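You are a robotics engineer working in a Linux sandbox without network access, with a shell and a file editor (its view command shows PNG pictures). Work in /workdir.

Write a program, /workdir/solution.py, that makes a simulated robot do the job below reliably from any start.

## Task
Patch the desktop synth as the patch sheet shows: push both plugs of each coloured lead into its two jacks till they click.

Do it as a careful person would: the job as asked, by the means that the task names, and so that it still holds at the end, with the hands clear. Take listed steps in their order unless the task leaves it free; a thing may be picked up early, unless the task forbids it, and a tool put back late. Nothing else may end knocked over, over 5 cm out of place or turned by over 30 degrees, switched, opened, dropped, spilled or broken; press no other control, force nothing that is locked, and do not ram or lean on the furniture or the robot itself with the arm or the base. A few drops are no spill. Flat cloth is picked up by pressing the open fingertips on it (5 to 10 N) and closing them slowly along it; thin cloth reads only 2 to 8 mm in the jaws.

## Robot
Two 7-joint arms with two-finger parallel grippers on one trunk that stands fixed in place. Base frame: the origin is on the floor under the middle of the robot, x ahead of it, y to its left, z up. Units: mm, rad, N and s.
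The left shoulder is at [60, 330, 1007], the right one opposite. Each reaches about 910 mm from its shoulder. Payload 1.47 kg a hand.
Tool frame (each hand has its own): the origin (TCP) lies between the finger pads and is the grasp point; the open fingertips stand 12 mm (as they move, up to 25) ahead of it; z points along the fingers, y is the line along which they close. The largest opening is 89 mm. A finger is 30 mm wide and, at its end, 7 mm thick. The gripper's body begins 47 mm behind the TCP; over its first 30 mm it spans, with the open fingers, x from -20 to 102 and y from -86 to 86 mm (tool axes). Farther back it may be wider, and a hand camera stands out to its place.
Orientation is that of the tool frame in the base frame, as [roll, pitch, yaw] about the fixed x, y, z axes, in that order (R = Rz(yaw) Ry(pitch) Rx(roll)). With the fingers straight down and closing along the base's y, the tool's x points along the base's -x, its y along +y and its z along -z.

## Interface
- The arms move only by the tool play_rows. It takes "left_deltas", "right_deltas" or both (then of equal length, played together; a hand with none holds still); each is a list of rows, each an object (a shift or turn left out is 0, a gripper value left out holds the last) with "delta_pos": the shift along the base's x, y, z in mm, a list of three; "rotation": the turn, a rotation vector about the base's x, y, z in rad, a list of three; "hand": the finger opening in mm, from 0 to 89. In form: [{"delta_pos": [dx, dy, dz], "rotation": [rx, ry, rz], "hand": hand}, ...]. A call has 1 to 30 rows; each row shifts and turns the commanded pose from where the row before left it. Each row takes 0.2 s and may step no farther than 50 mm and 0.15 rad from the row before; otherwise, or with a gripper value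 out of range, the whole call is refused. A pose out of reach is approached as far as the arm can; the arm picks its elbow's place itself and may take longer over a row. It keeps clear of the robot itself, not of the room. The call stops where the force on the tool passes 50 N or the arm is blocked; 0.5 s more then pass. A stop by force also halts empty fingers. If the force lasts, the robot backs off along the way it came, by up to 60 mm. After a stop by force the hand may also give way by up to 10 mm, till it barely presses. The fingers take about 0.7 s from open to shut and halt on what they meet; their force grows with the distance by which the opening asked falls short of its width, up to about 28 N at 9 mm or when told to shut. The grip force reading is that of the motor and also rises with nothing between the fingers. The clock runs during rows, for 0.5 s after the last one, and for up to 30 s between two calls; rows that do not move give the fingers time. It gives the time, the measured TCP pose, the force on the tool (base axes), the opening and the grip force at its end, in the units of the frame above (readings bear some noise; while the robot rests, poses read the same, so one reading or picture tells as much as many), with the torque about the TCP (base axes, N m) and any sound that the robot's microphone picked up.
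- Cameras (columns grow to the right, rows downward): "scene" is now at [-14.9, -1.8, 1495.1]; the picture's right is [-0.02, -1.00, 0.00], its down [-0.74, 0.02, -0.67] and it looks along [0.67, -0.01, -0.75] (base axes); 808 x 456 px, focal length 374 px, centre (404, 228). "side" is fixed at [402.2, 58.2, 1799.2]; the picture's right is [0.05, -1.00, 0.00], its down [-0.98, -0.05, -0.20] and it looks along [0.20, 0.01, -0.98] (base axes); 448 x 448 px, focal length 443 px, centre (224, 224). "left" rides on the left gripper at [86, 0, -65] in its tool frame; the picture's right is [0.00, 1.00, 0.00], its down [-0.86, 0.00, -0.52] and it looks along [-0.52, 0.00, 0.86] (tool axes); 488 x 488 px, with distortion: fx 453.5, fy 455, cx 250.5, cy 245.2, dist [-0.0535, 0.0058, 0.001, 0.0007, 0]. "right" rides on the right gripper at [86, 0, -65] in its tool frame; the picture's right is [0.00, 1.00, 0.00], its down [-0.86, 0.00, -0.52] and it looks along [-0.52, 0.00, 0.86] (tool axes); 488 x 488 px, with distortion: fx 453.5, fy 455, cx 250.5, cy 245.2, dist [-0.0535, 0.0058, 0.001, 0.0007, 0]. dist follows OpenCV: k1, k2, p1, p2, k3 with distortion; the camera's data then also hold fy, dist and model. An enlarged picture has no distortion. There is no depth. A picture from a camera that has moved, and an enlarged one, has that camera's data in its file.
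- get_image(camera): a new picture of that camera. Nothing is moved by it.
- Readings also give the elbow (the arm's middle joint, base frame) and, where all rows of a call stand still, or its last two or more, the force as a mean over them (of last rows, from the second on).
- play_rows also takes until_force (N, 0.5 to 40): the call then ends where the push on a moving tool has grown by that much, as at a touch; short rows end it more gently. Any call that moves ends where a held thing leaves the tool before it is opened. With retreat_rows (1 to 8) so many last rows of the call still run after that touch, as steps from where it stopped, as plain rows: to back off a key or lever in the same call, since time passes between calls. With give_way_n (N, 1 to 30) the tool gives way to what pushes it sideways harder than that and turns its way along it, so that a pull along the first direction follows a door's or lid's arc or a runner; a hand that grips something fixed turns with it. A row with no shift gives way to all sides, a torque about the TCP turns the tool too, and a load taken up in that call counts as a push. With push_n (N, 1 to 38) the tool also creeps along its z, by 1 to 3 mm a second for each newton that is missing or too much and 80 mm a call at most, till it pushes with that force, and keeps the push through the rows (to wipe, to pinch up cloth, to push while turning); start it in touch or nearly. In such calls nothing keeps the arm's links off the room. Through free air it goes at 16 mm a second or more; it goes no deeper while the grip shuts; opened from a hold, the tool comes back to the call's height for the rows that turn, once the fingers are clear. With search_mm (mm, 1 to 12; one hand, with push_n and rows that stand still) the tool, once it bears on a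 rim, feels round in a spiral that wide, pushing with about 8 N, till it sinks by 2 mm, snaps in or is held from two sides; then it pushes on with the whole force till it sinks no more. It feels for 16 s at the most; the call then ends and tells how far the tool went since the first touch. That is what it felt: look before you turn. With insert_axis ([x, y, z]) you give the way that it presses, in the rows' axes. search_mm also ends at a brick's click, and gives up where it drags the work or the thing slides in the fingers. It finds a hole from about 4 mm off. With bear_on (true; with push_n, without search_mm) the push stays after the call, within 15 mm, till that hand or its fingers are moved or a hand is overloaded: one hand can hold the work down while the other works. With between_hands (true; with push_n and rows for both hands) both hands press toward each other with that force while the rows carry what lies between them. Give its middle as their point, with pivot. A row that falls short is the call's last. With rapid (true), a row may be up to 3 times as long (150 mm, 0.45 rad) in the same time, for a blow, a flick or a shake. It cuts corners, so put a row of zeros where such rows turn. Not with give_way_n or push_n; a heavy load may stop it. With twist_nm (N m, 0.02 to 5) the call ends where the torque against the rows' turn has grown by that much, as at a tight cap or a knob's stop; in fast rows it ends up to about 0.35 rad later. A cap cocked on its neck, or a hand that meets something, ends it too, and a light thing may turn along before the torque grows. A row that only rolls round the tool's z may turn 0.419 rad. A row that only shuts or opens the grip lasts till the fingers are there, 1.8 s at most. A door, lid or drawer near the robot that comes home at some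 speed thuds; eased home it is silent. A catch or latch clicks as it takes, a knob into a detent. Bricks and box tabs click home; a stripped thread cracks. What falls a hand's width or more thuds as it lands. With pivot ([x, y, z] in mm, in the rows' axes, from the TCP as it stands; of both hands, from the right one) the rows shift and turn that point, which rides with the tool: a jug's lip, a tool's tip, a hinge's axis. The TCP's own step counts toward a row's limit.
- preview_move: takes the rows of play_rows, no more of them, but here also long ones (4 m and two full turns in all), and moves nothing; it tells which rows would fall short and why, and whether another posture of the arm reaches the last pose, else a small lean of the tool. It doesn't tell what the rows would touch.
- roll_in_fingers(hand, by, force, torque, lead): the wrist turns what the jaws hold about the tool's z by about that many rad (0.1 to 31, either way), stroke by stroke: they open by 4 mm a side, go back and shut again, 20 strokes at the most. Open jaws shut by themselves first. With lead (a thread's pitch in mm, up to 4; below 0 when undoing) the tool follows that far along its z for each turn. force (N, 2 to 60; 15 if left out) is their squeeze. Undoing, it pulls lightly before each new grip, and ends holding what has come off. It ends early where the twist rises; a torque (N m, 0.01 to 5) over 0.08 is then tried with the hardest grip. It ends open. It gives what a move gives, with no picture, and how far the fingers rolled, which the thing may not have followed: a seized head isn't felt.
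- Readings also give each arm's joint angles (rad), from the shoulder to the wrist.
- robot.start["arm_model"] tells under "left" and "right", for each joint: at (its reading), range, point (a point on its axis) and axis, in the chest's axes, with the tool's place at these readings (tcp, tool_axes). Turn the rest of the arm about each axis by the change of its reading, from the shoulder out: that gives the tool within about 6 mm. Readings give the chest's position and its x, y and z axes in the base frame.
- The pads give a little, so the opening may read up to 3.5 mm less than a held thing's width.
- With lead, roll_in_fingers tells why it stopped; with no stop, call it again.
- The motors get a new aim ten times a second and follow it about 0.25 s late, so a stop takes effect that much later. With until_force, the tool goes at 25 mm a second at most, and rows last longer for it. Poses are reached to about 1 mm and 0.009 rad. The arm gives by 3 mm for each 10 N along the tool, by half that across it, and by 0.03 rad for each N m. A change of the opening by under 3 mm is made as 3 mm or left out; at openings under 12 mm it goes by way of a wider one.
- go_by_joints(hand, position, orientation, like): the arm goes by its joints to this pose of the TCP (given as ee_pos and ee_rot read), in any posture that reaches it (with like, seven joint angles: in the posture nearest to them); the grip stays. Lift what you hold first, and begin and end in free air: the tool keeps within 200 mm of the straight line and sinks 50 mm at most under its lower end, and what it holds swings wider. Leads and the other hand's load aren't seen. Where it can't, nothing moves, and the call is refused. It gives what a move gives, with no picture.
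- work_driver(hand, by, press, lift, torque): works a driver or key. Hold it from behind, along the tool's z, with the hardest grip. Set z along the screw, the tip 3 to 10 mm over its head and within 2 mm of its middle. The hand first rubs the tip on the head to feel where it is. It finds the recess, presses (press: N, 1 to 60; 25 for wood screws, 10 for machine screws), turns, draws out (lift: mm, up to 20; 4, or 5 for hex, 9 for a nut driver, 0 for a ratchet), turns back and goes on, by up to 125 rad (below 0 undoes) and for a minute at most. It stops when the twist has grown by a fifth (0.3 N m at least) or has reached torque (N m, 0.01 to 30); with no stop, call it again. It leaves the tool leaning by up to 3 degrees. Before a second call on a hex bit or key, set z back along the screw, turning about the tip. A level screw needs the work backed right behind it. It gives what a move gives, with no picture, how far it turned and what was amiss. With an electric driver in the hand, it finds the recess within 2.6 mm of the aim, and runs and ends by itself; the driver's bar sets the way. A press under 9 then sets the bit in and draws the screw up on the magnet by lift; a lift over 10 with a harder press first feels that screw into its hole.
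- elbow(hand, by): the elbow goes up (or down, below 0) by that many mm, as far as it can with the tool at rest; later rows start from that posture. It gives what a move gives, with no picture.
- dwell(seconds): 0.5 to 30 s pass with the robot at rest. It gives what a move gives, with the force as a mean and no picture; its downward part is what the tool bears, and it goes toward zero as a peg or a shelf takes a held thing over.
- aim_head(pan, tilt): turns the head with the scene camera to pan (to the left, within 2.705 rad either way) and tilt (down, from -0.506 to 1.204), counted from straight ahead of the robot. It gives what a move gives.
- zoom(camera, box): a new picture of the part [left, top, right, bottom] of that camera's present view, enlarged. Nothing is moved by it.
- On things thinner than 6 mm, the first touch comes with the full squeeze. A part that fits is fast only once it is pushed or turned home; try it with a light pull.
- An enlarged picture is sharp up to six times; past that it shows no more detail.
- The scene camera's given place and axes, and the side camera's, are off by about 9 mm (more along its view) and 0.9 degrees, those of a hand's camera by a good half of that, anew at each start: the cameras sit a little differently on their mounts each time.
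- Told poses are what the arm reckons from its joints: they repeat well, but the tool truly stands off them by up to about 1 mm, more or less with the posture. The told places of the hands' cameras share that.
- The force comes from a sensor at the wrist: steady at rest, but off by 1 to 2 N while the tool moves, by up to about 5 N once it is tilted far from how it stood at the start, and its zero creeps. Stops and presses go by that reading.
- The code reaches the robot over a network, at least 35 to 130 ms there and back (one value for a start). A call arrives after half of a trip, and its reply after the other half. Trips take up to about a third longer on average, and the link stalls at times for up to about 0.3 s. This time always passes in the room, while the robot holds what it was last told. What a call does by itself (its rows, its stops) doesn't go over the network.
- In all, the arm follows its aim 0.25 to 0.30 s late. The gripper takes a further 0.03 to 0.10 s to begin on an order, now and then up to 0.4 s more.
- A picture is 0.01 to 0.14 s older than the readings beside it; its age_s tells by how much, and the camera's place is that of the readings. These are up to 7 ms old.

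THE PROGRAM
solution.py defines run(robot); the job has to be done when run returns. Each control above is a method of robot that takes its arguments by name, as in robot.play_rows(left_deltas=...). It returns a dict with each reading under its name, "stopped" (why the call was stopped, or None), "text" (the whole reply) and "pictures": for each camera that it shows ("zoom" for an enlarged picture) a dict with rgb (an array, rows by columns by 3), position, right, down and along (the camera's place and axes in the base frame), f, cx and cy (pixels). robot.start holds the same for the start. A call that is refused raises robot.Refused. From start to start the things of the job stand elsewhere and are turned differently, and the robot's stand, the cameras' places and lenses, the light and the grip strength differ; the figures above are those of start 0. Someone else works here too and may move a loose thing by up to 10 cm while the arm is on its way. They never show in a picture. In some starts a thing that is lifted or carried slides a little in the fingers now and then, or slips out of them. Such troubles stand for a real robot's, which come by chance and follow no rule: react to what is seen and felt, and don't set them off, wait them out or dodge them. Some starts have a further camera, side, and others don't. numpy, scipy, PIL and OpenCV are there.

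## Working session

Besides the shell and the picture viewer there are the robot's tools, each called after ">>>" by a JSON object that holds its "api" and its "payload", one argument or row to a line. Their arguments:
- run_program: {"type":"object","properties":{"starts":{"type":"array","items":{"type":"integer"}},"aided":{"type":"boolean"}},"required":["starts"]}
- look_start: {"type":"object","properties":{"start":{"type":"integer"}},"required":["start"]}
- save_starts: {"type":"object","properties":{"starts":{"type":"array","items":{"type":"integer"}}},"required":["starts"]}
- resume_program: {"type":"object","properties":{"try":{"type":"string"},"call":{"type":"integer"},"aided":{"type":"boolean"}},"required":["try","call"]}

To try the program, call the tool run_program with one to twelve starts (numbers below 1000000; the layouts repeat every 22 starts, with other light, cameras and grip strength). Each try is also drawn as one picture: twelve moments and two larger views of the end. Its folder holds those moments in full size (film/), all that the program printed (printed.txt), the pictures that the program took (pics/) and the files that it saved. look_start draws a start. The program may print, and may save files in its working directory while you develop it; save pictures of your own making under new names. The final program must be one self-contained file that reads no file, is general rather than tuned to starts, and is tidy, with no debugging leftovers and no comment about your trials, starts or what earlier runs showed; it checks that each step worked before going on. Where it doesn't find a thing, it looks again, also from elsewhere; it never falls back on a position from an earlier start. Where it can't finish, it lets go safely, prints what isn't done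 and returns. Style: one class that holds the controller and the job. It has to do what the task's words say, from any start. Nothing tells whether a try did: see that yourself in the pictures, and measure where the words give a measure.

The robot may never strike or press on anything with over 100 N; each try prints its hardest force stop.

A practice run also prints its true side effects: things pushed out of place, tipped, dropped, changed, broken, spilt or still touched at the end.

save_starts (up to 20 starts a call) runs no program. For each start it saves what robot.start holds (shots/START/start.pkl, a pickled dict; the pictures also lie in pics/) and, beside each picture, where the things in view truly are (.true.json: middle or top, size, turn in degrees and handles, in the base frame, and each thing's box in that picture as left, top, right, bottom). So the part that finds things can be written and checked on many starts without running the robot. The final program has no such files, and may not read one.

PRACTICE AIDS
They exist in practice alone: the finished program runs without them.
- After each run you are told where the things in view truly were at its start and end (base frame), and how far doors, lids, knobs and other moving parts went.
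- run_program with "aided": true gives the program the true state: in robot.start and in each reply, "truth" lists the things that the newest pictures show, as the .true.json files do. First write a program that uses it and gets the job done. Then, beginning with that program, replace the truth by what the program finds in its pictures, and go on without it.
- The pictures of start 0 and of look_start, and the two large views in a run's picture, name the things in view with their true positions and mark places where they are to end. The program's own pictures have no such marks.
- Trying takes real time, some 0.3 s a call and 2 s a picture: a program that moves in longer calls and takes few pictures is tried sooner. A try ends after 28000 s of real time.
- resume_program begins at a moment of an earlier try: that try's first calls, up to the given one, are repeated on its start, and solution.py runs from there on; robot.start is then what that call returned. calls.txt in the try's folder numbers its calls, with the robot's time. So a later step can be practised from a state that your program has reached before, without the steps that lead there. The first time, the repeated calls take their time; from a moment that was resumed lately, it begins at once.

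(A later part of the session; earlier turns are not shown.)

```bash
cd /workdir; cat src/d_arm.py
```

```text
    # ---- the arm's kinematics and the room it has ----

    def forward(self, hand, joints):
        """The tool's position and rotation and the joints' points and axes at these angles."""
        model = self.models[hand]
        rotation, shift, points, axes = np.eye(3), np.array(self.state["chest position"], float), [], []
        for point, axis, angle in zip(np.array(model["point"]), unit(model["axis"]), joints - np.array(model["at"])):
            points.append(rotation @ point + shift)
            axes.append(rotation @ axis)
            rotation = rotation @ turn(axis * angle)
            shift = points[-1] - rotation @ point
        return rotation @ model["tcp"] + shift, rotation @ model["tool_axes"], np.array(points), np.array(axes)

    def shoulder(self, hand):
        return np.add(self.state["chest position"], self.models[hand]["point"][0])

    def ranges(self, hand):
        """The least and greatest joint angles to use: well within the limits, with the elbow bent."""
        low, high = np.array(self.models[hand]["range"]).T + [[0.27], [-0.27]]
        low[3], high[3] = 0.72, 2.9
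        return low, high

    def posture(self, hand, position, rotation):
        """Elbow-up joint angles for a tool pose, or None."""
        low, high = self.ranges(hand)
        wrist = position - rotation[:, 2] * WRIST - self.shoulder(hand)
        bearing = np.arctan2(wrist[1], wrist[0])
        if np.linalg.norm(wrist) > 720 or abs(bearing) > 1.7:
            return None
        pitch = np.arctan2(rotation[:, 2] @ heading(bearing), -rotation[2, 2])
        joints = np.array([bearing * self.models[hand]["axis"][0][2], 0.5, 0, 1.5, 0, 1.0 - pitch, 0])
        _, rest, _, axes = self.forward(hand, joints)
        joints[6] = np.arctan2(np.cross(rest[:, 0], rotation[:, 0]) @ axes[6], rest[:, 0] @ rotation[:, 0])
        for _ in range(40):
            joints = np.clip(joints, low, high)
            now, turned, points, axes = self.forward(hand, joints)
            error = np.append((position - now) / 300, turn_between(turned, rotation))
            if np.linalg.norm(error) < 2e-3:
                return joints if abs(joints[2]) < 0.9 else None
            slopes = np.vstack([np.cross(axes, now - points).T / 300, axes.T])
            weights = np.array([1, 1, 0.25, 1, 1, 1, 1]) * np.where((joints <= low) | (joints >= high), 0.05, 1)
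            change = weights * (slopes.T @ np.linalg.solve((slopes * weights) @ slopes.T + 1e-3 * np.eye(6), error))
            joints = joints + change * min(1, 0.3 / abs(change).max())
        return None

    @staticmethod
    def tool_hull():
        """Points on the hand with its fingers ajar; the first eight are the corners of the fingertips."""
        inner = AJAR / 2
        slices = [(FINGER_TIP, 15, inner + 7), (17, 15, inner + 13), (5, 15, inner + 13), (-10, 15, inner + 14),
                  (-22, 13, inner + 19), (-33, 12, 48), (-45, 12, 65), (-60, 12, 62), (-47, 20, 45), (-60, 25, 52),
                  (-80, 31, 52), (-110, 38, 52), (-150, 38, 46), (-175, 36, 52)]
        points = [(x, y, FINGER_TIP) for x in (-15, 15) for y in (-inner - 7, -inner, inner, inner + 7)]
        for z, half, width in slices[1:]:
            points += [(x, y, z) for x in (-half, half) for y in np.linspace(-width, width, 2 + int(width // 6))
                       if abs(y) >= inner or z < -20]
        points += [(x, y, z) for x, z in ((79, -81), (99, -68), (113, -90), (93, -102)) for y in (-14, 0, 14)]
        points += [(45 * np.cos(a), 45 * np.sin(a), z) for a in np.arange(8) * np.pi / 4 for z in (-210, -250)]
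        return np.array(points, float)

    def place(self, local):
        """Base-frame position of a point given in the synth's axes."""
        return self.synth[:3] + np.asarray(local, float) @ synth_axes(self.synth[3]).T

    def local(self, points):
        return (points - self.synth[:3]) @ synth_axes(self.synth[3])

    @property
    def table(self):
        return self.synth[2] - SYNTH_HEIGHT

    def solids(self):
        """Boxes (left, right, front, back, top) round the synth, its knobs and the plugs in its other jacks."""
        boxes = [(-196, 196, -37, 135, 2), (-162, 162, 91, 117, 21)]
        for u, v, _ in JACKS[sorted(self.seated - {self.target})]:
            boxes += [(u - 8, u + 8, v - 8, v + 8, 31), (u - 4, u + 4, v - 4, v + 4, 40)]
        return boxes

    def loops(self):
        """Boxes round the cords that rise from seated plugs; a lead with both ends in stands as a tall loop."""
        boxes = []
        for jacks in self.patch.values():
            across = [JACKS[jack][0] for jack in jacks if jack in self.seated]
            if len(across) == 2:
                boxes.append((min(across) - 20, max(across) + 20, -10, 90, 120))
            elif across:
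                boxes.append((across[0] - 30, across[0] + 30, -15, 30, 75))
        return boxes

    def distances(self, points, boxes):
        """Each point's distance from the nearest box, below 0 inside one."""
        u0, u1, v0, v1, top = np.array(boxes, float).T
        u, v, w = np.moveaxis(self.local(points)[..., None], -2, 0)
        gaps = np.stack([np.maximum(u0 - u, u - u1), np.maximum(v0 - v, v - v1), w - top])
        return (np.linalg.norm(np.maximum(gaps, 0), axis=0) + np.minimum(gaps.max(0), 0)).min(-1)

    def clearances(self, points, cords=False):
        """Each point's distance from the table, the synth, its plugs, the sheet and what may flank the table.

        With cords, the room that the loops of patched leads may take counts too.
        """
        far = 2000
        left, right = self.free_width
        boxes = self.solids() + [(-far, far, -far, far, -SYNTH_HEIGHT), (-260, 260, 150, far, 400),
                                 (-far, left, -260, far, 85), (right, far, -260, far, 85)]
        return self.distances(points, boxes + (self.loops() if cords else []))

    def room(self, position, rotation, cords=False):
        """The hand's clearance at a pose."""
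        return self.clearances(position + self.hull @ rotation.T, cords).min()

    def wrist_room(self, hand, joints):
        _, _, points, axes = self.forward(hand, joints)
        return self.clearances(points[5] + np.outer([-25, 0, 25], axes[5])).min() - 42

    def strain(self, hand, position, rotation):
        """How far the arm has to fold for a pose: 0 for an easy one, infinite for one out of reach."""
        joints = self.posture(hand, position, rotation)
        if joints is None or self.wrist_room(hand, joints) < 4:
            return np.inf
        return 10 * max(0, joints[3] - 2.35) + 5 * max(0, -0.85 - joints[5])

    def reaches(self, hand, position, rotation):
        return self.strain(hand, position, rotation) < np.inf

    # ---- moving ----

    def reading(self, hand):
        rotation = Rotation.from_euler("xyz", self.state[hand + "_ee_rot"]).as_matrix()
        return np.array(self.state[hand + "_ee_pos"], float), rotation

    def actual(self, hand, position, rotation):
        """Where the hand truly is when the arm, in about its present posture, reckons it at this pose."""
        spin, shift = self.sag(self.forward(hand, self.joints(hand))[2:], self.faults[hand])
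        return spin @ position + shift, spin @ rotation

    def reckoned(self, hand, joints, position, rotation):
        """The pose to ask of the arm, at about these angles, for the hand to get to this true pose."""
        spin, shift = self.sag(self.forward(hand, joints)[2:], self.faults[hand])
        return (position - shift) @ spin, spin.T @ rotation

    def pose(self):
        """Where the working hand is."""
        return self.actual(self.hand, *self.reading(self.hand))

    def aim(self):
        """Where the working hand has been sent."""
        return self.actual(self.hand, *self.orders[self.hand])

    def joints(self, hand):
        return np.array(self.state[hand + "_joint angles"], float)

    def force(self):
        return np.array(self.state[self.hand + "_wrist_force"], float)

    def width(self):
        return self.state[self.hand + "_width"]

    def note(self, reply):
        """Keeps a reply's readings and counts the clicks heard."""
        self.state = reply
        self.clicks += any(line.startswith("heard") and ("snap" in line or "click" in line)
                           for line in reply["text"].splitlines())

    def play(self, path, step=40.0, opening=None, **options):
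        """Moves through (position, rotation) poses; True if nothing stopped the hand on the way."""
        hand = self.hand
        (position, rotation), rows = self.orders[hand], []
        for pose in path:
            goal, turned = self.reckoned(hand, self.joints(hand), *pose)
            shift, spin = goal - position, turn_between(rotation, turned)
            count = int(max(1, np.ceil(np.linalg.norm(shift) / step), np.ceil(np.linalg.norm(spin) / 0.12)))
            rows += [{"delta_pos": (shift / count).tolist(), "rotation": (spin / count).tolist()} for _ in range(count)]
            position, rotation = goal, turned
        if opening is not None:
            rows[0]["hand"] = opening
        for first in range(0, len(rows), 30):
            self.note(self.robot.play_rows(**{hand + "_deltas": rows[first:first + 30]}, **options))
            self.trace(hand, position, len(rows), options)  #dbg
            if self.state["stopped"] or "out of reach" in self.state["text"]:
                self.orders[hand] = self.reading(hand)
                return False
        self.orders[hand] = position, rotation
        return True

    def move(self, position, rotation=None, **options):
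        return self.play([(position, self.aim()[1] if rotation is None else rotation)], **options)

    def shift(self, offset, **options):
        return self.move(self.aim()[0] + offset, **options)

    def grip(self, opening):
        self.note(self.robot.play_rows(**{self.hand + "_deltas": [{"hand": opening}]}))

    def between(self, first, last):
        """The tool poses on the way from one set of joint angles to another."""
        count = 3 + int(abs(last - first).max() / 0.15)
        return [self.forward(self.hand, first + (last - first) * t)[:2] for t in np.linspace(0, 1, count)]

    def stop_at(self, joints):
        return Stop(*self.forward(self.hand, joints)[:2], joints)

    def swing(self, stop, splits=2):
        """Goes to a stop by the joints; where that is refused, in halves, or at last by rows along the same way."""
        hand = self.hand
        position, rotation = self.reckoned(hand, stop.joints, stop.position, stop.rotation)
        orientation = Rotation.from_matrix(rotation).as_euler("xyz").tolist()
        try:
            self.note(self.robot.go_by_joints(hand=hand, position=position.tolist(), orientation=orientation,
                                              like=stop.joints.tolist()))
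            self.orders[hand] = position, rotation
            self.trace(hand, position, 0, "joints")  #dbg
        except self.robot.Refused:
            self.log("REFUSED", self.joints(hand), stop.joints)  #dbg
            if splits:
                self.swing(self.stop_at((self.joints(hand) + stop.joints) / 2), splits - 1)
                self.swing(stop, splits - 1)
            else:
                self.play(self.between(self.joints(hand), stop.joints)[1:-1] + [stop[:2]])
        if self.state["stopped"] or np.linalg.norm(self.pose()[0] - stop.position) > 8:
            self.orders[hand] = self.reading(hand)
            raise Setback(f"the {hand} arm was stopped on its way")

    def within_reach(self, position, rotation):
        """The position, drawn toward the shoulder or away from it as far as the arm needs."""
        inward = unit((self.shoulder(self.hand) - position) * [1, 1, 0])
        for back in (0, 10, 20, 35, 50, 70, -20, -40, -70):
            if self.posture(self.hand, position + inward * back, rotation) is not None:
                return position + inward * back
        return position

    def routes(self, position, rotation, wide):
        """Lists of stops that lead to a pose or to above it: the direct ones first, then those with a detour."""
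        ends = []
        for lift in (0, 40, 80, 130, 190):
            end = self.within_reach(position + UP * lift, rotation)
            joints = self.posture(self.hand, end, rotation)
            if joints is not None:
                ends.append(Stop(end, rotation, joints))
                yield ends[-1:]
        here, (share, bend) = self.joints(self.hand), (0.3, 0.7) if wide else (0.5, 0.35)
        for end in ends:
            for shoulder, elbow, wrist in itertools.product((-bend, 0), (0, -bend, bend), (0, -bend, bend)):
                bent = here + (end.joints - here) * share + [0, shoulder, 0, elbow, 0, wrist, 0]
                yield [self.stop_at(np.clip(bent, *self.ranges(self.hand))), end]
            yield [self.parking(), end]

    def way(self, position, rotation, wide=False):
        """The first route from here to a pose that leaves ample room, or else the roomiest: (room, stops)."""
        here, best = self.joints(self.hand), (-np.inf, [])
        ample = min(25, self.room(*self.stop_at(here)[:2], cords=True) - 3)
        for stops in self.routes(position, rotation, wide):
            postures = [here] + [stop.joints for stop in stops]
            room = min(self.room(*pose, cords=True) for leg in zip(postures, postures[1:]) for pose in self.between(*leg))
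            best = max(best, (room, stops), key=lambda route: route[0])
            if room > ample:
                break
        return best

    def withdraw(self, least=0):
        """Backs the hand out from among the cords, along its fingers and at least this far, dodging any that it hooks."""
        start, rotation = self.aim()
        way, hull, loops = unit(UP * 0.15 - rotation[:, 2]), self.hull @ rotation.T, self.loops()

        def clear(place):
            return np.linalg.norm(place - start) >= least and (not loops or self.distances(place + hull, loops).min() > 28)

        for dodge in np.array([(0, 0, 0), (-10, 0, 0), (0, 14, 0), (0, -14, 0), (-25, 0, 0), (25, 0, 0), (0, 0, 0)]):
            line = self.aim()[0] + np.arange(0, 300, 5)[:, None] * way
            end = next(filter(clear, line), line[-1])
            if clear(line[0]) or self.move(end, rotation, step=5, until_force=4):
                return
            here = self.pose()[0]
            self.log("leave stopped", (here - start) @ rotation, self.force(), bool(self.state["stopped"]))  #dbg
            if not self.state["stopped"]:
                way = unit(way + UP * 0.5)
                continue
            self.snagged = True
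            slack = here + unit(start - here + 1e-6) * min(12, np.linalg.norm(start - here))
            self.move(slack, step=6)
            if self.room(slack + rotation @ dodge, rotation) > 2:
                self.move(slack + rotation @ dodge, step=5, until_force=4)
        raise Setback("the hand is caught in a cord")

    def shed(self):
        """Rises warily beyond the length of any cord; if one holds the hand, it goes back and tips the fingers down."""
        start, rotation = self.aim()
        for dip, roll in ((0, 0), (0.5, 0), (1, 0), (0.5, 1), (0.5, -1), (1, 0)):
            turned = frame(rotation[:, 2] * (1 - dip) - UP * dip, rotation[:, 0]) @ turn(UP * roll)
            low, high = (self.within_reach(start + UP * max(1, self.synth[2] + w - start[2]), turned) for w in (150, 290))
            if self.move(low, turned, step=5, until_force=4) or not self.state["stopped"]:
                self.grip(OPEN)
                if self.move(high, turned, step=5, until_force=4) or not self.state["stopped"]:
                    self.snagged = False
                    return
            self.log("NOTE shed stopped", self.local(self.pose()[0]), self.force())  #dbg
            self.picture()  #dbg
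            self.move(start, rotation, step=5, until_force=6, opening=AJAR)
        raise Setback("a cord hangs on the hand")

    def travel(self, position, rotation, opening=None):
        """Takes the empty hand to a pose in free air, over whatever lies between."""
        self.withdraw()
        if self.snagged:
            self.shed()
        room, stops = self.way(position, rotation)
        for _ in range(4):
            here, turned = self.aim()
            higher = self.within_reach(here + UP * 45, turned)
            if room > (12 if self.room(here, turned, cords=True) > 35 else 25) or self.posture(self.hand, higher, turned) is None:
                break
            risen = self.move(higher)
            room, stops = self.way(position, rotation)
            if not risen:
                break
        if room < 3:
            room, stops = max((room, stops), self.way(position, rotation, wide=True), key=lambda route: route[0])
        if room < 25 or len(stops) > 1: self.log("detour", room, len(stops))  #dbg
        if room < -5:
            raise Setback("there is no free way for the arm")
        for stop in stops:
            self.swing(stop)
        if (opening is not None and abs(opening - self.width()) > 3) or np.linalg.norm(stops[-1].position - position) > 1:
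            if not self.play([(position, rotation)] * 3, opening=opening):
                raise Setback("the hand was stopped on its way down")

    def parking(self):
        """Where the working arm is out of the way and out of the head camera's sight."""
        bearing = self.pan + (0.6 if self.hand == "left" else -0.6)
        position, rotation = self.shoulder(self.hand) + heading(bearing) * 370 + UP * 90, frame(-UP, heading(bearing))
        return Stop(position, rotation, self.posture(self.hand, position, rotation))

    def use(self, hand):
        """Makes this the arm at work (None for neither) and parks the other one."""
        if self.hand not in (None, hand):
            self.travel(*self.parking()[:2])
        self.hand = hand
        if hand is not None:
            if hand not in self.synth_by_hand:
                self.calibrate()
            self.synth = self.synth_by_hand[hand]

    # ---- looking ----

    def picture(self):
        """A picture from the working hand's camera, once the arm has come to rest."""
        self.note(self.robot.dwell(seconds=0.5))
        view = self.develop(self.robot.get_image(camera=self.hand)["pictures"][self.hand])
        view["told"] = view["eye"], view["axes"], self.forward(self.hand, self.joints(self.hand))[2:]
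        return self.corrected(view, self.faults[self.hand])

    def head_picture(self, points=None):
        """A picture from the head camera, enlarged to these points if there are any."""
        view = self.develop(self.robot.get_image(camera="scene")["pictures"]["scene"])
        if points is None:
            return view
        pixels, size = project(view, points)[0], np.array(view["grey"].shape[::-1])
        corner = np.clip(pixels.min(0), 0, size - 40)
        box = np.append(corner, np.clip(pixels.max(0), corner + 40, size))
        return self.develop(self.robot.zoom(camera="scene", box=box.astype(int).tolist())["pictures"]["zoom"])

    def viewpoint(self, target, distance, ahead, aside, twist=0.0, others=()):
        """A reachable tool pose from which the camera sees target, slanted by about these angles (degrees).

        Its line of sight differs clearly from those of the other views.
        """
        reach = target - self.shoulder(self.hand)
        bearing = np.arctan2(reach[1], reach[0]) + np.radians(twist)
        changes = itertools.product((0, 12, 24, 36, -12, -24, -36, -48), (0, -15, 15), (0, 50, 100))
        for more, across, farther in sorted(changes, key=lambda change: np.abs(change) @ [1, 1.4, 0.27]):
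            slant = np.tan(np.radians([min(ahead + more, 58), aside + across]))
            along = unit(slant[0] * heading(bearing) + slant[1] * heading(bearing + np.pi / 2) - UP)
            if any(along @ view["axes"][:, 2] > np.cos(np.radians(14)) for view in others):
                continue
            rotation = frame(along, heading(bearing - np.pi / 2)) @ CAMERA_AXES.T
            rotation = frame(rotation[:, 2], rotation[:, 0])
            position = target - along * (distance + farther) - rotation @ CAMERA_EYE
            off_trunk = np.linalg.norm((position - rotation[:, 2] * WRIST - self.state["chest position"])[:2]) > 335
            if off_trunk and self.room(position, rotation, cords=True) > 35 and self.strain(self.hand, position, rotation) < 3.5:
                return position, rotation
        return None

    def look(self, target, *station, others=()):
        """A picture of target from a viewpoint, or None if the arm gets to none."""
        pose = self.viewpoint(target, *station, others=others)
        if pose is None:
            return None
        try:
            self.travel(*pose, opening=OPEN)
        except Setback:
            self.log("SETBACK in look")  #dbg
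            return None
        return self.picture()

    def calibrate(self):
        """Measures the synth's pose with the working arm, and the faults of that arm and its camera along with it."""
        hand = self.hand
        for ahead in (25, 10, 40):
            view = self.look(self.place([0, 35, 0]), 420, ahead, 0)
            score, pose = self.refine_panel(view, self.synth, 32) if view else (0, None)
            if score > 0.6:
                break
        else:
            raise Setback(f"the {hand} camera does not see the synth")
        self.synth, sightings, misfit = pose, [], np.inf
        stations = [None, (0, 280, 20, 0, 0), (-70, 230, 15, 15, 30), (-60, 210, 43, 0, 0), (60, 210, 43, 0, 0),
                    (70, 230, 15, -15, -30), (0, 240, 30, -20, 0), (0, 240, 30, 20, 0)]
        for station in stations:
            view = view if station is None else self.look(self.place([station[0], 20, 0]), *station[1:])
            numbers, places = self.find_jacks(view, self.synth) if view else ([], None)
            empty = [k for k, jack in enumerate(numbers) if jack not in self.seated]
            if len(empty) >= 3:
                sightings.append((view, np.take(numbers, empty), project(view, places[empty])[0]))
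                if len(sightings) > 1:
                    self.synth, self.faults[hand], misfit = self.adjust(sightings, self.synth, self.faults[hand])
                self.log("jacks", len(numbers), self.synth, self.faults[hand] / FAULT_SIZES, misfit)  #dbg
        if len(sightings) < 3 or misfit > 1:
            self.faults[hand] = np.zeros(len(FAULT_SIZES))
            raise Setback(f"the {hand} camera does not make out the jacks")
        for other, known in self.synth_by_hand.items():
            if np.linalg.norm((known - self.synth) * [1, 1, 0, 150]) > 12:
                self.synth_by_hand[other] = self.synth
        self.synth_by_hand[hand] = self.synth

    def displace(self, change):
        """Takes it that the synth has been moved by this much."""
        self.synth_by_hand = {hand: known + change for hand, known in self.synth_by_hand.items()}
        self.synth = self.synth_by_hand[self.hand]

    def sight_synth(self):
        """A picture of the synth from the working hand and its rough pose in it; the head helps if it is not found."""
        for ahead in (20, 8, 32):
            view = self.look(self.place([0, 35, 0]), 400, ahead, 0)
            if view is not None:
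                pose, (z, yaw) = self.synth, self.synth[2:]
                stayed = self.match_panel(view, pose[:3], 3, [z], [yaw], 3.0)[0]
                score, rough = self.match_panel(view, pose[:3], 120, [z], yaw + np.radians(np.arange(-30, 31, 2)), 3.0)
                self.log("sight", stayed, score)  #dbg
                if score > 0.55:
                    return view, self.refine_panel(view, rough, 0)[1] if score > stayed + 0.08 else pose
            if ahead == 8:
                hand = self.hand
                self.use(None)
                seen = self.find_synth()
                self.use(hand)
                self.displace((seen - self.synth) * [1, 1, 0, 1])
        raise Setback(f"the {self.hand} camera does not see the synth")

    def follow_synth(self):
        """Looks whether the synth has been moved; the jacks that are seen empty."""
        view, pose = self.sight_synth()
        numbers, places = self.find_jacks(view, pose)
        empty = np.array([k not in self.seated for k in numbers], bool)

        def misfit(change):
            jacks = pose[:3] + np.append(change[:2], 0) + JACKS[numbers] @ synth_axes(pose[3] + change[2] / 150).T
            return np.append((jacks - places)[empty, :2].ravel(), change * [0.05, 0.05, 0.2])

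        change = least_squares(misfit, np.zeros(3), loss="soft_l1", f_scale=0.4).x
        change = pose + [change[0], change[1], 0, change[2] / 150] - self.synth
        self.log("follow", numbers, change * [1, 1, 1, 150])  #dbg
        if np.linalg.norm(change * [1, 1, 0, 150]) > 0.9:
            self.displace(change)
        return numbers

    def find_synth(self):
        """The synth's pose as the head camera finds it, turning the head if need be."""
        for offset in (0, 0.3, -0.3, 0.7, -0.7):
            self.note(self.robot.aim_head(pan=self.pan + offset, tilt=self.tilt))
            score, pose = self.find_panel(self.head_picture())
            if score > 0.6:
                corners = np.array([(u, v, 0) for u in (-260, 260) for v in (-90, 190)])
                score, pose = self.refine_panel(self.head_picture(pose[:3] + corners @ synth_axes(pose[3]).T), pose, 40)
                self.log("synth", score, pose)  #dbg
                if score > 0.7:
                    return pose
        raise Setback("the synth was not found")

    def find_patch(self):
        """Reads the sheet with the head camera, or else with a hand's."""
        patch = self.read_sheet(self.head_picture(self.place([(u, 200, w) for u in (-260, 260) for w in (20, 340)])), self.synth)
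        for aside in (0, 70, -70):
            if patch is None:
                self.use(self.nearer_hand(self.synth[:3]))
                sight = unit(self.place([0, 200, 170]) - self.place([aside, -150, 330]))
                rotation = frame(sight, synth_axes(self.synth[3])[:, 0]) @ CAMERA_AXES.T
                self.travel(self.place([aside, -150, 330]) - rotation @ CAMERA_EYE, frame(rotation[:, 2], rotation[:, 0]), OPEN)
                patch = self.read_sheet(self.picture(), self.synth)
        if patch is None:
            raise Setback("the patch sheet could not be read")
        self.patch = patch
        self.log("patch", patch)  #dbg

    def survey(self, colours):
        """Notes roughly where these leads' plugs lie, as the head camera sees them; the order in which to take them.

        Leads in front of the synth come first, but not from under the plugs of another one.
        """
        height = RADIUS - SYNTH_HEIGHT
        view = self.head_picture(self.place([(u, v, height) for u in (-470, 470) for v in (-220, 220)]))
        points = plane_grid(self.place([0, 0, height]), synth_axes(self.synth[3]), (-460, 460), (-230, 210), 2.0).reshape(-1, 3)
        box = self.place([(u, v, w) for u in (-203, 203) for v in (-40, 250) for w in (4, -SYNTH_HEIGHT)])
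        directions = np.array([heading(angle) for angle in np.arange(36) * np.pi / 18])
        for colour in colours:
            cv2.fillConvexPoly(self.mask(view, colour), cv2.convexHull(project(view, box)[0].astype(np.int32)), 0)
            guesses = self.guess_plugs([view], colour, points, directions)
            plugs = [plug for score, plug in guesses if score > 0.72]
            pairs = [pair for pair in itertools.combinations(plugs, 2) if np.linalg.norm(pair[0].shoulder - pair[1].shoulder) < 60]
            self.loose[colour] = list(pairs[0]) if pairs else plugs[:2]
            self.log("survey", colour, [(round(float(s), 2), self.local(p.shoulder).round()) for s, p in guesses[:4]])  #dbg
            if pairs:
                self.widen(pairs[0])

        def rank(colour):
            cord = points[sample(self.mask(view, colour), project(view, points)[0]) > 0.5]
            others = [self.spine(plug) for name, plugs in self.loose.items() if name != colour for plug in plugs]
            pinned = len(cord) and any(cdist(other, cord).min() < 4 for other in others)
            places = [self.local(plug.shoulder) for plug in self.loose[colour]]
            return np.mean([v + abs(u) / 3 for u, v, _ in places] or [500]) + 120 * pinned

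        self.log("ranks", {colour: round(rank(colour)) for colour in colours})  #dbg
        return sorted(colours, key=rank)

    def widen(self, plugs):
        """Where plugs lie, the table is free of furniture."""
        across = [self.local(middle_of(plug))[0] for plug in plugs]
        self.free_width = (min([self.free_width[0]] + [u - 48 for u in across]),
                           max([self.free_width[1]] + [u + 48 for u in across]))

    def nearer_hand(self, point):
        return min(HANDS, key=lambda hand: np.linalg.norm(point - self.shoulder(hand)))
```

```bash
cd /workdir; cat src/f_act.py
```

```text
    # ---- taking a plug ----

    def observe(self, colour, centre):
        """Looks at a place from three sides or more; the loose plugs of this colour there, and the views."""
        views, plugs = [], []
        for ahead, aside in ((24, 14), (6, -14), (30, -16), (10, 18)):
            view = self.look(centre, 235, ahead, aside, others=views)
            if view is None:
                continue
            for earlier in views:
                found = self.find_plugs([earlier, view], colour, centre, 105)
                self.log("found", colour, [(round(float(s), 2), self.local(p.shoulder).round(1), p.axis) for s, p in found])  #dbg
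                plugs += [plug for score, plug in found if score > 0.74]
            views.append(view)
            barren = len(views) > 1 and all(self.mask(seen, colour).sum() < 400 for seen in views)
            if barren or (plugs and len(views) > 2):
                break
        plugs = self.confirmed(views, colour, plugs)
        self.widen(plugs)
        return plugs, views

    def pinch(self, position, rotation, side):
        """Feels its way to a grasp pose from this side and shuts the fingers."""
        self.snagged = True
        self.move(position + side * 14, rotation, step=15)
        on_table = (position + self.hull[:8] @ rotation.T)[:, 2].min() < self.table + 3
        if not self.move(position - UP * 3 * on_table, step=2.5, until_force=3):
            self.shift(side * 1.2)
        short = (self.pose()[0] - position) @ side
        self.log("touch", short, self.force())  #dbg
        if short > 4:
            self.shift(side * 45)
            raise Setback("the fingers met something on their way")
        self.grip(0)

    def take(self, colour, plug, grasp, views):
        """Closes the fingers on a plug, after a last look from close by."""
        self.travel(grasp.position + grasp.side * 45, grasp.rotation, opening=grasp.opening)
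        close = self.picture()
        seen = self.fit_resting(views + [close], colour, plug)[1]
        near = self.likeness(close, colour, middle_of(seen), seen.axis)
        self.log("close", near, seen.shoulder - plug.shoulder, seen.axis - plug.axis)  #dbg
        self.missed.append(grasp.position)
        if near < 0.15 or np.linalg.norm(seen.shoulder - plug.shoulder) > 4:
            raise Setback("the plug is no longer where it was")
        spin = turn(np.cross(plug.axis, seen.axis) * UP)
        position, rotation = middle_of(seen) + spin @ (grasp.position - middle_of(plug)), spin @ grasp.rotation
        self.pinch(position, rotation, grasp.side)
        position, rotation = self.pose()
        self.held = Plug((seen.shoulder - position) @ rotation * [1, 0, 1], unit(seen.axis @ rotation * [1, 0, 1]))
        self.log("grip", self.width(), self.held.shoulder, np.degrees(np.arctan2(self.held.axis[0], self.held.axis[2])), self.contact(self.held))  #dbg
        if not self.holds():
            self.let_go(grasp.side * 45)
            raise Setback("the fingers did not close on the plug alone")
        self.missed = []

    def holds(self):
        """Whether the opening fits the part of the plug that should be between the fingers."""
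        least, most = (12.3, 15.6) if self.contact(self.held) > 4 else (1.5, 15.6)
        return least < self.width() < most

    def let_go(self, retreat):
        self.grip(AJAR)
        self.held = None
        self.shift(retreat, step=15)

    def held_plug(self):
        position, rotation = self.pose()
        return Plug(position + rotation @ self.held.shoulder, rotation @ self.held.axis)

    # ---- carrying ----

    def anchor(self, colour):
        """The jack in which one end of this lead is seated, or None."""
        return next((jack for jack in self.patch[colour] if jack in self.seated), None)

    def carry(self, waypoints, rotation, gently=False):
        """Leads the held plug's shoulder through waypoints while the tool turns to this rotation.

        Each waypoint comes with the share of the turn that is done by then.
        """
        hand = self.hand
        position, turned = self.aim()
        first = self.posture(hand, self.within_reach(position, turned), turned)
        last = self.posture(hand, waypoints[-1][0] - rotation @ self.held.shoulder, rotation)
        if last is None:
            raise Setback("the end of the way is out of reach")
        first = self.joints(hand) if first is None else first
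        start, done, path = position + turned @ self.held.shoulder, 0.0, []
        for point, share in waypoints:
            count = 1 + int(max(np.linalg.norm(point - start) / 30, (share - done) * abs(last - first).max() / 0.1))
            for t in np.linspace(0, 1, count + 1)[1:]:
                part = done + (share - done) * t
                now = turned if part == 0 else rotation if part == 1 else self.forward(hand, first + (last - first) * part)[1]
                path.append((self.within_reach(start + (point - start) * t - now @ self.held.shoulder, now), now))
            start, done = point, share
        self.log("carry room", min(self.room(*pose) for pose in path[2:]), len(path))  #dbg
        going = self.play(path, step=30, **({"until_force": 9} if gently else {}))
        if not self.holds():
            raise Setback("the plug slipped out of the fingers")
        if not going:
            raise Setback("the lead caught on something")

    def lifted(self, side, height):
        """The waypoints that take the held plug off its place, up to this height and out from over the synth."""
        shoulder, axis = self.held_plug()
        over = self.clearances((shoulder + axis * PIN) * [1, 1, 0] + UP * (self.synth[2] - 5)) < 0
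        clear = shoulder + (UP * 35 if over else side * 30)
        top = clear + UP * max(0, (max(height, self.synth[2] + 84) if over else height) - clear[2])
        u, _, w = self.local(top)
        return [(clear, 0.0), (top, 0.0)] + [(self.place([u, -70, w]), 0.0)] * int(over)

    def round_synth(self, side):
        """The waypoints that lift a whole lead and bring it round to the front of the synth."""
        waypoints = self.lifted(side, self.table + 225)
        u, v, w = self.local(waypoints[-1][0])
        if v > -110:
            waypoints.append((self.place([u - np.clip(u, -20, 20), -150, w]), 0.0))
        return waypoints

    def bring_lead(self, colour, jack, side, bearing):
        """Carries a whole lead to its front jack, and sets its other end down in front of the synth on the way.

        The plug leans toward the side of the back jack meanwhile, so that the cord hangs there and not under the plug.
        """
        rotation = self.upright(self.held, jack, 0, bearing)[1]
        u = JACKS[jack][0]
        way = 1 if JACKS[self.patch[colour][1]][0] >= u else -1

        def staging(aside, pitch, roll):
            pitch = max(np.radians(pitch), np.arcsin(-rotation[2, 2]))
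            leaning = frame(heading(bearing) - UP * np.tan(pitch), UP) @ turn(UP * np.radians(roll) * way)
            stops = [self.place([u + aside * way, v, w]) for v, w in ((-130, 167), (-120, 105))]
            strain = max(self.strain(self.hand, stop - leaning @ self.held.shoulder, leaning) for stop in stops)
            return strain + (70 - aside) / 25 + (pitch - 0.87) * 2 + (55 - roll) / 12, aside * way, stops, leaning

        asides = [aside for aside in (70, 45, 20, 0) if (u + aside * way) * way < 126]
        options = itertools.starmap(staging, itertools.product(asides or [0], (50, 65), (55, 35, 0)))
        _, aside, stops, leaning = min(options, key=lambda option: option[0])
        self.log("staging", _, aside, leaning[:, 2], leaning[:, 1])  #dbg
        self.carry(self.round_synth(side) + [(stop, 1.0) for stop in stops], leaning, gently=colour in self.awkward)
        self.carry([(self.place([u + aside / 2, -70, 70]), 0.6), (self.place([u + aside / 5, -35, 58]), 1.0),
                    (self.place([u, 0, 50]), 1.0)], rotation)

    def bring_end(self, jack, side, bearing):
        """Carries the loose end of a lead whose other end is seated to its jack."""
        u, v, _ = JACKS[jack]
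        waypoints = self.lifted(side, self.table + 85)
        halfway = (self.local(waypoints[-1][0])[0] + u) / 2
        waypoints += [(self.place(stop), 1.0) for stop in ([halfway, -65, 84], [u, v - 40, 84], [u, v, 72], [u, v, 50])]
        self.carry(waypoints, self.upright(self.held, jack, 0, bearing)[1], gently=True)

    def crowding(self, colour, plug):
        """How near to the other loose leads this plug and its cord would lie."""
        others = [self.spine(other, -130) for name, plugs in self.loose.items() if name != colour for other in plugs]
        return max([0] + [45 - cdist(self.spine(plug, -70), other).min() for other in others])

    def drag(self, colour, plug, grasp):
        """Draws a plug that the fingers cannot get round out into the open by its cord."""
        above = max(0, middle_of(plug)[2] - self.table - RADIUS)
        lift = UP * (50 if above > 40 else 12)

        def merit(offset):
            lying = Plug(plug.shoulder + offset - UP * above, unit(plug.axis * [1, 1, 1e-3]))
            room = self.distances(self.spine(lying), self.solids()).min()
            beyond = max(0, -130 - self.local(self.spine(lying))[:, 1].min())
            return min(room, 60) - beyond - self.crowding(colour, lying) - 0.15 * np.linalg.norm(offset)

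        offsets = [heading(self.synth[3] + angle) * length for angle in np.arange(8) * np.pi / 4 for length in (60, 110, 160)]
        offsets = [offset for offset in offsets if self.reaches(self.hand, grasp.position + lift + offset, grasp.rotation)
                   and all(self.room(grasp.position + lift + offset * t, grasp.rotation) > 0 for t in (0.25, 0.5, 0.75, 1))]
        self.missed.append(grasp.position)
        if not offsets:
            raise Setback("there is no room to draw the lead out")
        offset = max(offsets, key=merit)
        self.travel(grasp.position + grasp.side * 45, grasp.rotation, opening=grasp.opening)
        self.picture()  #dbg
        self.pinch(grasp.position, grasp.rotation, grasp.side)
        self.log("drag", self.width(), offset @ synth_axes(self.synth[3]), merit(offset))  #dbg
        caught = 1.5 < self.width() < 6
        if caught:
            start, rotation = self.aim()
            self.play([(start + lift, rotation), (start + lift + offset, rotation)], step=5, until_force=4)
            self.shift(-UP * np.clip(self.room(*self.aim()) - 1, 1, lift[2] + above), step=5, until_force=3)
            self.loose[colour] = [Plug(plug.shoulder + offset - UP * above, plug.axis)]
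        self.let_go(grasp.side * 45)
        if not caught:
            raise Setback("the fingers did not close on the cord")

    def rests(self, colour):
        """The (cost, plug) pairs for where the held plug may be put down in front of the synth; new places come first.

        A plug whose other end is seated leans on the synth or points away from that end, or its cord would turn it.
        """
        right, away, _ = synth_axes(self.synth[3]).T
        middle, present = JACKS[self.patch[colour][0]][0], self.held_plug().axis
        if self.anchor(colour) is None:
            options, spots = [], itertools.product((-70, -35, 0, 35, 70), (-105, -125), (-115, -90, 90, 115))
        else:
            options = [(abs(u) / 40 + out / 6, Plug(self.place([middle + u, -72 - out, -34]), unit(right * u / 90 - away - UP)))
                       for u in (0, -25, 25, -50, 50) for out in (0, 5)]
            spots = [(-u * np.sign(angle), v, angle) for u, v in ((95, -95), (115, -85), (95, -115)) for angle in (-90, 90)]
        for u, v, angle in spots:
            axis = heading(self.synth[3] + np.radians(angle))
            plug = Plug(self.place([middle + u, v, RADIUS - SYNTH_HEIGHT]) + axis * BARREL / 2, axis)
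            swing = np.arccos(np.clip(axis @ present, -1, 1))
            options.append((2 + 0.15 * self.crowding(colour, plug) + swing + abs(u) / 70, plug))
        options = [(cost + POOR * sum(np.linalg.norm(plug.shoulder - place) < 18 for place in self.laid), plug)
                   for cost, plug in options]
        return sorted(options, key=lambda option: option[0])

    def lay(self, colour, side, jack):
        """Puts the held plug down in front of the synth, where it can be taken for the jack."""
        tethered, right = self.anchor(colour) is not None, synth_axes(self.synth[3])[:, 0]
        for _, plug in self.rests(colour):
            position, rotation = self.holding(self.held, plug.shoulder, plug.axis, UP)
            position = position + UP * max(0, self.table + 1 - (position + self.hull @ rotation.T)[:, 2].min())
            shoulder = position + rotation @ self.held.shoulder
            if tethered:
                stops = [self.place([self.local(shoulder)[0], -100, 35])]
            else:
                behind = shoulder - right * np.sign(plug.axis @ right) * 130
                stops = [behind + UP * 215, behind + UP * 150, shoulder + UP * 45]
            places = [position] + [self.within_reach(position + stop - shoulder, rotation) for stop in stops]
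            if (self.room(position + UP * 6, rotation) > 4 and all(self.reaches(self.hand, at, rotation) for at in places)
                    and any(self.plan_insertion(hand, [plug], jack) for hand in HANDS)):
                break
        else:
            raise Setback("there is no place to put the plug down")
        self.log("lay at", self.local(plug.shoulder), plug.axis)  #dbg
        waypoints = self.lifted(side, self.table + 85) if tethered else self.round_synth(side)
        waypoints += [(stop, 1.0) for stop in stops]
        self.carry(waypoints + [(shoulder + UP * 12, 1.0)], rotation, gently=tethered or colour in self.awkward)
        if not self.shift(-UP * 15, step=2.5, until_force=3):
            self.shift(UP * 1.2)
        self.let_go(UP * 50)
        self.loose[colour] = [plug]
        self.laid.append(plug.shoulder)

    # ---- plugging in ----

    def height(self):
        """How far the held plug's shoulder stands above the panel."""
        return self.held_plug().shoulder[2] - self.synth[2]

    def touch_down(self, foot, rotation, lowest):
        """Lowers the held plug until its pin touches, at most to this height; foot is the hand's place for height 0."""
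        self.move(foot + UP * lowest, rotation, step=2, until_force=3.5)
        if not self.holds():
            raise Setback("the plug slipped out of the fingers")
        return self.height()

    def gauge(self, jack, bearing, offset):
        """Touches the panel beside the jack with the pin, to learn how far the plug has slid in the fingers."""
        foot, rotation = self.upright(self.held, jack, 0, bearing)
        right, away, _ = synth_axes(self.synth[3]).T
        spots = sorted((foot + offset + way * 11 for way in (right, -right, -away)),
                       key=lambda spot: -min(self.room(spot + UP * 24, rotation), 6))
        slid = np.inf
        for spot in spots:
            self.move(spot + UP * 38, rotation, step=10)
            slid = min(slid, self.touch_down(spot, rotation, 22) - PIN)
            self.log("gauge", slid)  #dbg
            self.move(spot + UP * (39 + max(slid, 0)), step=10)
            if slid < 1.5:
                break
        if abs(slid) > 5:
            raise Setback("the plug has shifted in the fingers")
        self.held = Plug(self.held.shoulder + self.held.axis * slid, self.held.axis)

    def sweep(self, jack, bearing, offset):
        """Pushes cords off the jack with the pin, outward all round, since one under the plug keeps it from seating."""
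        foot, rotation = self.upright(self.held, jack, 0, bearing)
        middle = foot + offset + UP * (PIN + 2)
        self.move(middle + UP * 7, rotation, step=10)
        self.touch_down(foot + offset, rotation, PIN + 2)
        self.sweeps += 1
        for angle in self.synth[3] + (np.arange(6) + self.sweeps / 2) * np.pi / 3:
            length = next((n for n in (25, 20, 15) if self.room(middle + heading(angle) * n, rotation) > 2), 8)
            end = middle + heading(angle) * length
            if not self.play([(end, rotation), (end, rotation), (middle, rotation)], step=5, until_force=4):
                self.log("sweep stopped", round(np.degrees(angle - self.synth[3])) % 360, self.local(self.held_plug().shoulder) - JACKS[jack], self.force())  #dbg
                self.move(middle, rotation, step=8)

    def enter(self, jack, bearing, offset, rest):
        """Dabs the pin where the hole is likeliest, until it drops in; near the hole it sinks a little.

        A tip that is far off along the fingers means that the plug has turned between the pads, so the hand turns too.
        """
        held, forth, left = self.held, heading(bearing), heading(bearing + np.pi / 2)
        level = self.upright(held, jack, 0, bearing)[1]
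        ahead, aside = np.meshgrid(np.arange(-14, 14.1, 0.5), np.arange(-6, 6.1, 0.5))
        belief = np.exp(-(ahead / 2) ** 2 - (aside / 1.4) ** 2) + 0.03 * np.exp(-(ahead / 8) ** 2 - (aside / 3.2) ** 2)
        flats, above, jams = [], PIN + 3, 0
        for _ in range(24):
            chance = belief * np.exp(-np.var(flats, 0) * len(flats) / 0.5) if flats else belief
            cell = np.unravel_index(cv2.GaussianBlur(chance, (0, 0), 1.5).argmax(), chance.shape)
            for share in (1, 0.5, 0):
                turned = share * (ahead[cell] - np.clip(ahead[cell], -1.5, 1.5))
                self.held = self.swivelled(held, -turned * forth @ level)
                foot, rotation = self.upright(self.held, jack, 0, bearing)
                if self.room(foot + UP * 16, rotation) > 1 and self.reaches(self.hand, foot + UP * 16, rotation):
                    break
            foot = foot + offset + (ahead[cell] - turned) * forth + aside[cell] * left
            self.move(foot + UP * above, rotation, step=8)
            height = self.touch_down(foot, rotation, 19)
            self.log("peck", ahead[cell], aside[cell], height, self.force() - rest, turned)  #dbg
            if 22 < height < 27:
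                self.press(21, rest, 7)
            jams += self.height() < 25
            if self.height() < 22 or jams == 3:
                return
            above = max(height, PIN) + 4
            self.shift(UP * (above - self.height()), step=8)
            distance = np.hypot(ahead - ahead[cell], aside - aside[cell])
            belief = belief * np.clip(distance - 0.8, 0.02, 1)
            flats.append(min(height, PIN + 0.5) + np.clip(3.6 - distance, 0, 2.5))
        self.held = held
        raise Setback("the pin did not find the hole")

    def nudge(self, rise, rest, upright):
        """One short step up or down with a plug in its jack; rest is the force without load.

        The hand keeps the plug upright and yields to side loads, since they would jam the pin and shift the synth.
        """
        position, rotation = self.aim()
        step = np.append(np.clip((self.force() - rest)[:2] * 0.3, -2, 2), rise)
        lean = turn_between(self.pose()[1], upright)
        going = self.play([(position + step, turn(lean * 0.5) @ rotation)], step=5)
        self.log("press", self.height(), self.force() - rest, self.width(), self.clicks)  #dbg
        return going

    def press(self, lowest, rest, most):
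        """Pushes the held plug down, at most to this height and with about this force; True if it clicked."""
        upright, clicks = self.aim()[1], self.clicks
        for _ in range(30):
            push = (self.force() - rest)[2]
            if self.clicks > clicks or self.height() < lowest or push > most or not self.holds():
                break
            if not self.nudge(-np.clip(min(self.height() - lowest, (44 - push) / 3), 1.5, 3), rest, upright):
                break
        if self.clicks > clicks and (self.force() - rest)[2] < 30:
            self.nudge(-2.5, rest, upright)
        self.move(*self.pose(), step=6)
        return self.clicks > clicks

    def standing_grasp(self, shoulder, bearings, slants, gaps, depth):
        """A grasp on a plug that stands in its jack which leaves the hand room all the way down."""
        drop = UP * (shoulder[2] - self.synth[2] + 2.5)
        for bearing, slant, gap in itertools.product(bearings, slants, gaps):
            grasp = self.grasp(Plug(shoulder, -UP), -heading(bearing), slant, gap, depth)
            home = grasp.position - drop
            if self.room(home, grasp.rotation) > 1 and self.reaches(self.hand, home, grasp.rotation):
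                self.log("standing grasp", slant, gap)  #dbg
                return grasp, bearing
        raise Setback("there is no room to grip the plug in its jack")

    def push_home(self, grasp):
        """Shuts the fingers just above the barrel of a plug in its jack and pushes on it; True if it clicked."""
        for lift in (0, 5, 10):
            self.move(grasp.position + UP * lift, grasp.rotation, step=8)
            rest = self.force()
            self.grip(0)
            self.log("top grip", self.width())  #dbg
            if self.width() < 11.5:
                self.held = grasp.held
                return self.press(-8, rest, 42)
            self.grip(20)
        return False

    def approach(self, grasp):
        """Brings the open fingers round a plug that stands in its jack."""
        self.travel(grasp.position - grasp.rotation[:, 2] * 60, grasp.rotation, opening=AJAR)
        self.snagged = True
        for _ in range(2):
            if self.move(grasp.position, grasp.rotation, step=5, until_force=5):
                return
        self.leave()
        raise Setback("something is in the way of the fingers")

    def leave(self):
        """Lets go of a plug in its jack and backs out."""
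        self.grip(AJAR)
        self.held = None
        self.withdraw(70)

    def insert(self, jack, bearing):
        """Sets the held plug into the jack below it and pushes until it clicks."""
        view = self.picture()
        numbers, places = self.find_jacks(view, self.synth, span=4.0)
        offsets = [place - self.place(JACKS[k]) for k, place in zip(numbers, places) if k not in self.seated]
        offset = np.median(offsets + [np.zeros(3)], 0)
        self.log("hover", numbers, offset @ synth_axes(self.synth[3]))  #dbg
        rest = self.force()
        self.gauge(jack, bearing, offset)
        self.sweep(jack, bearing, offset)
        self.picture()  #dbg
        self.enter(jack, bearing, offset, rest)
        self.seated.add(jack)
        self.proud.add(jack)
        self.stuck.discard(jack)
        try:
            position, rotation = self.pose()
            drops = np.arange(0, max(self.height(), 0) + 3.1, 0.5)
            lowest = self.height() - max(drop for drop in drops if drop == 0 or self.room(position - UP * drop, rotation) > -0.5)
            clicked = self.press(lowest if lowest < -1 else max(lowest + 1.5, 12), rest, 15)
            if not clicked:
                slant = np.degrees(np.arccos(self.held.axis[2]))
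                grasp, _ = self.standing_grasp(self.held_plug().shoulder, [bearing], (min(slant, 72), 60, 45), [BARREL - 0.5], 18)
                self.grip(20)
                clicked = self.push_home(grasp)
            if not clicked:
                self.stuck.add(jack)
                raise Setback("the plug did not click")
            self.proud.remove(jack)
            self.snagged = False
        finally:
            self.leave()

    def finish(self, plug, jack):
        """Pushes home a plug that stands in its jack; if it is nearly down, the next inspection is to judge it."""
        bearings = self.bearing(self.hand, jack) + np.radians([0, -20, 20, -45, 45])
        grasp, _ = self.standing_grasp(plug.shoulder, bearings, (55, 65, 45), [BARREL - 0.5], 18)
        self.approach(grasp)
        clicked = self.push_home(grasp)
        if not clicked:
            self.stuck.add(jack)
        if clicked or plug.shoulder[2] - self.synth[2] < 4:
            self.proud.remove(jack)
        self.leave()

    def unseat(self, colour, jack):
        """Takes it that the jack is empty."""
        self.seated.remove(jack)
        self.proud.discard(jack)
        self.loose[colour] = []

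    def draw(self, colour, plug, jack):
        """Draws a plug out of its jack, unless the synth would come along; the bearing from which the hand holds it."""
        bearings = self.bearing(self.hand, jack) + np.radians([0, -20, 20, -45, 45])
        grasp, bearing = self.standing_grasp(plug.shoulder, bearings, (60, 50, 42, 35, 70), (5, 9), 15)
        self.approach(grasp)
        rest = self.force()
        self.grip(0)
        self.held = grasp.held
        start = self.height()
        for _ in range(25):
            pull = (rest - self.force())[2]
            if self.height() > PIN + 4 and self.holds():
                self.unseat(colour, jack)
                self.shift(UP * (50 - self.height()), step=8)
                return bearing
            if not self.holds() or pull > (30 if self.height() < start + 5 else 16):
                break
            self.nudge(3, rest, grasp.rotation)
        self.press(start, rest, 15)
        self.stuck.discard(jack)
        self.leave()
        raise Setback("the plug does not come out")
```

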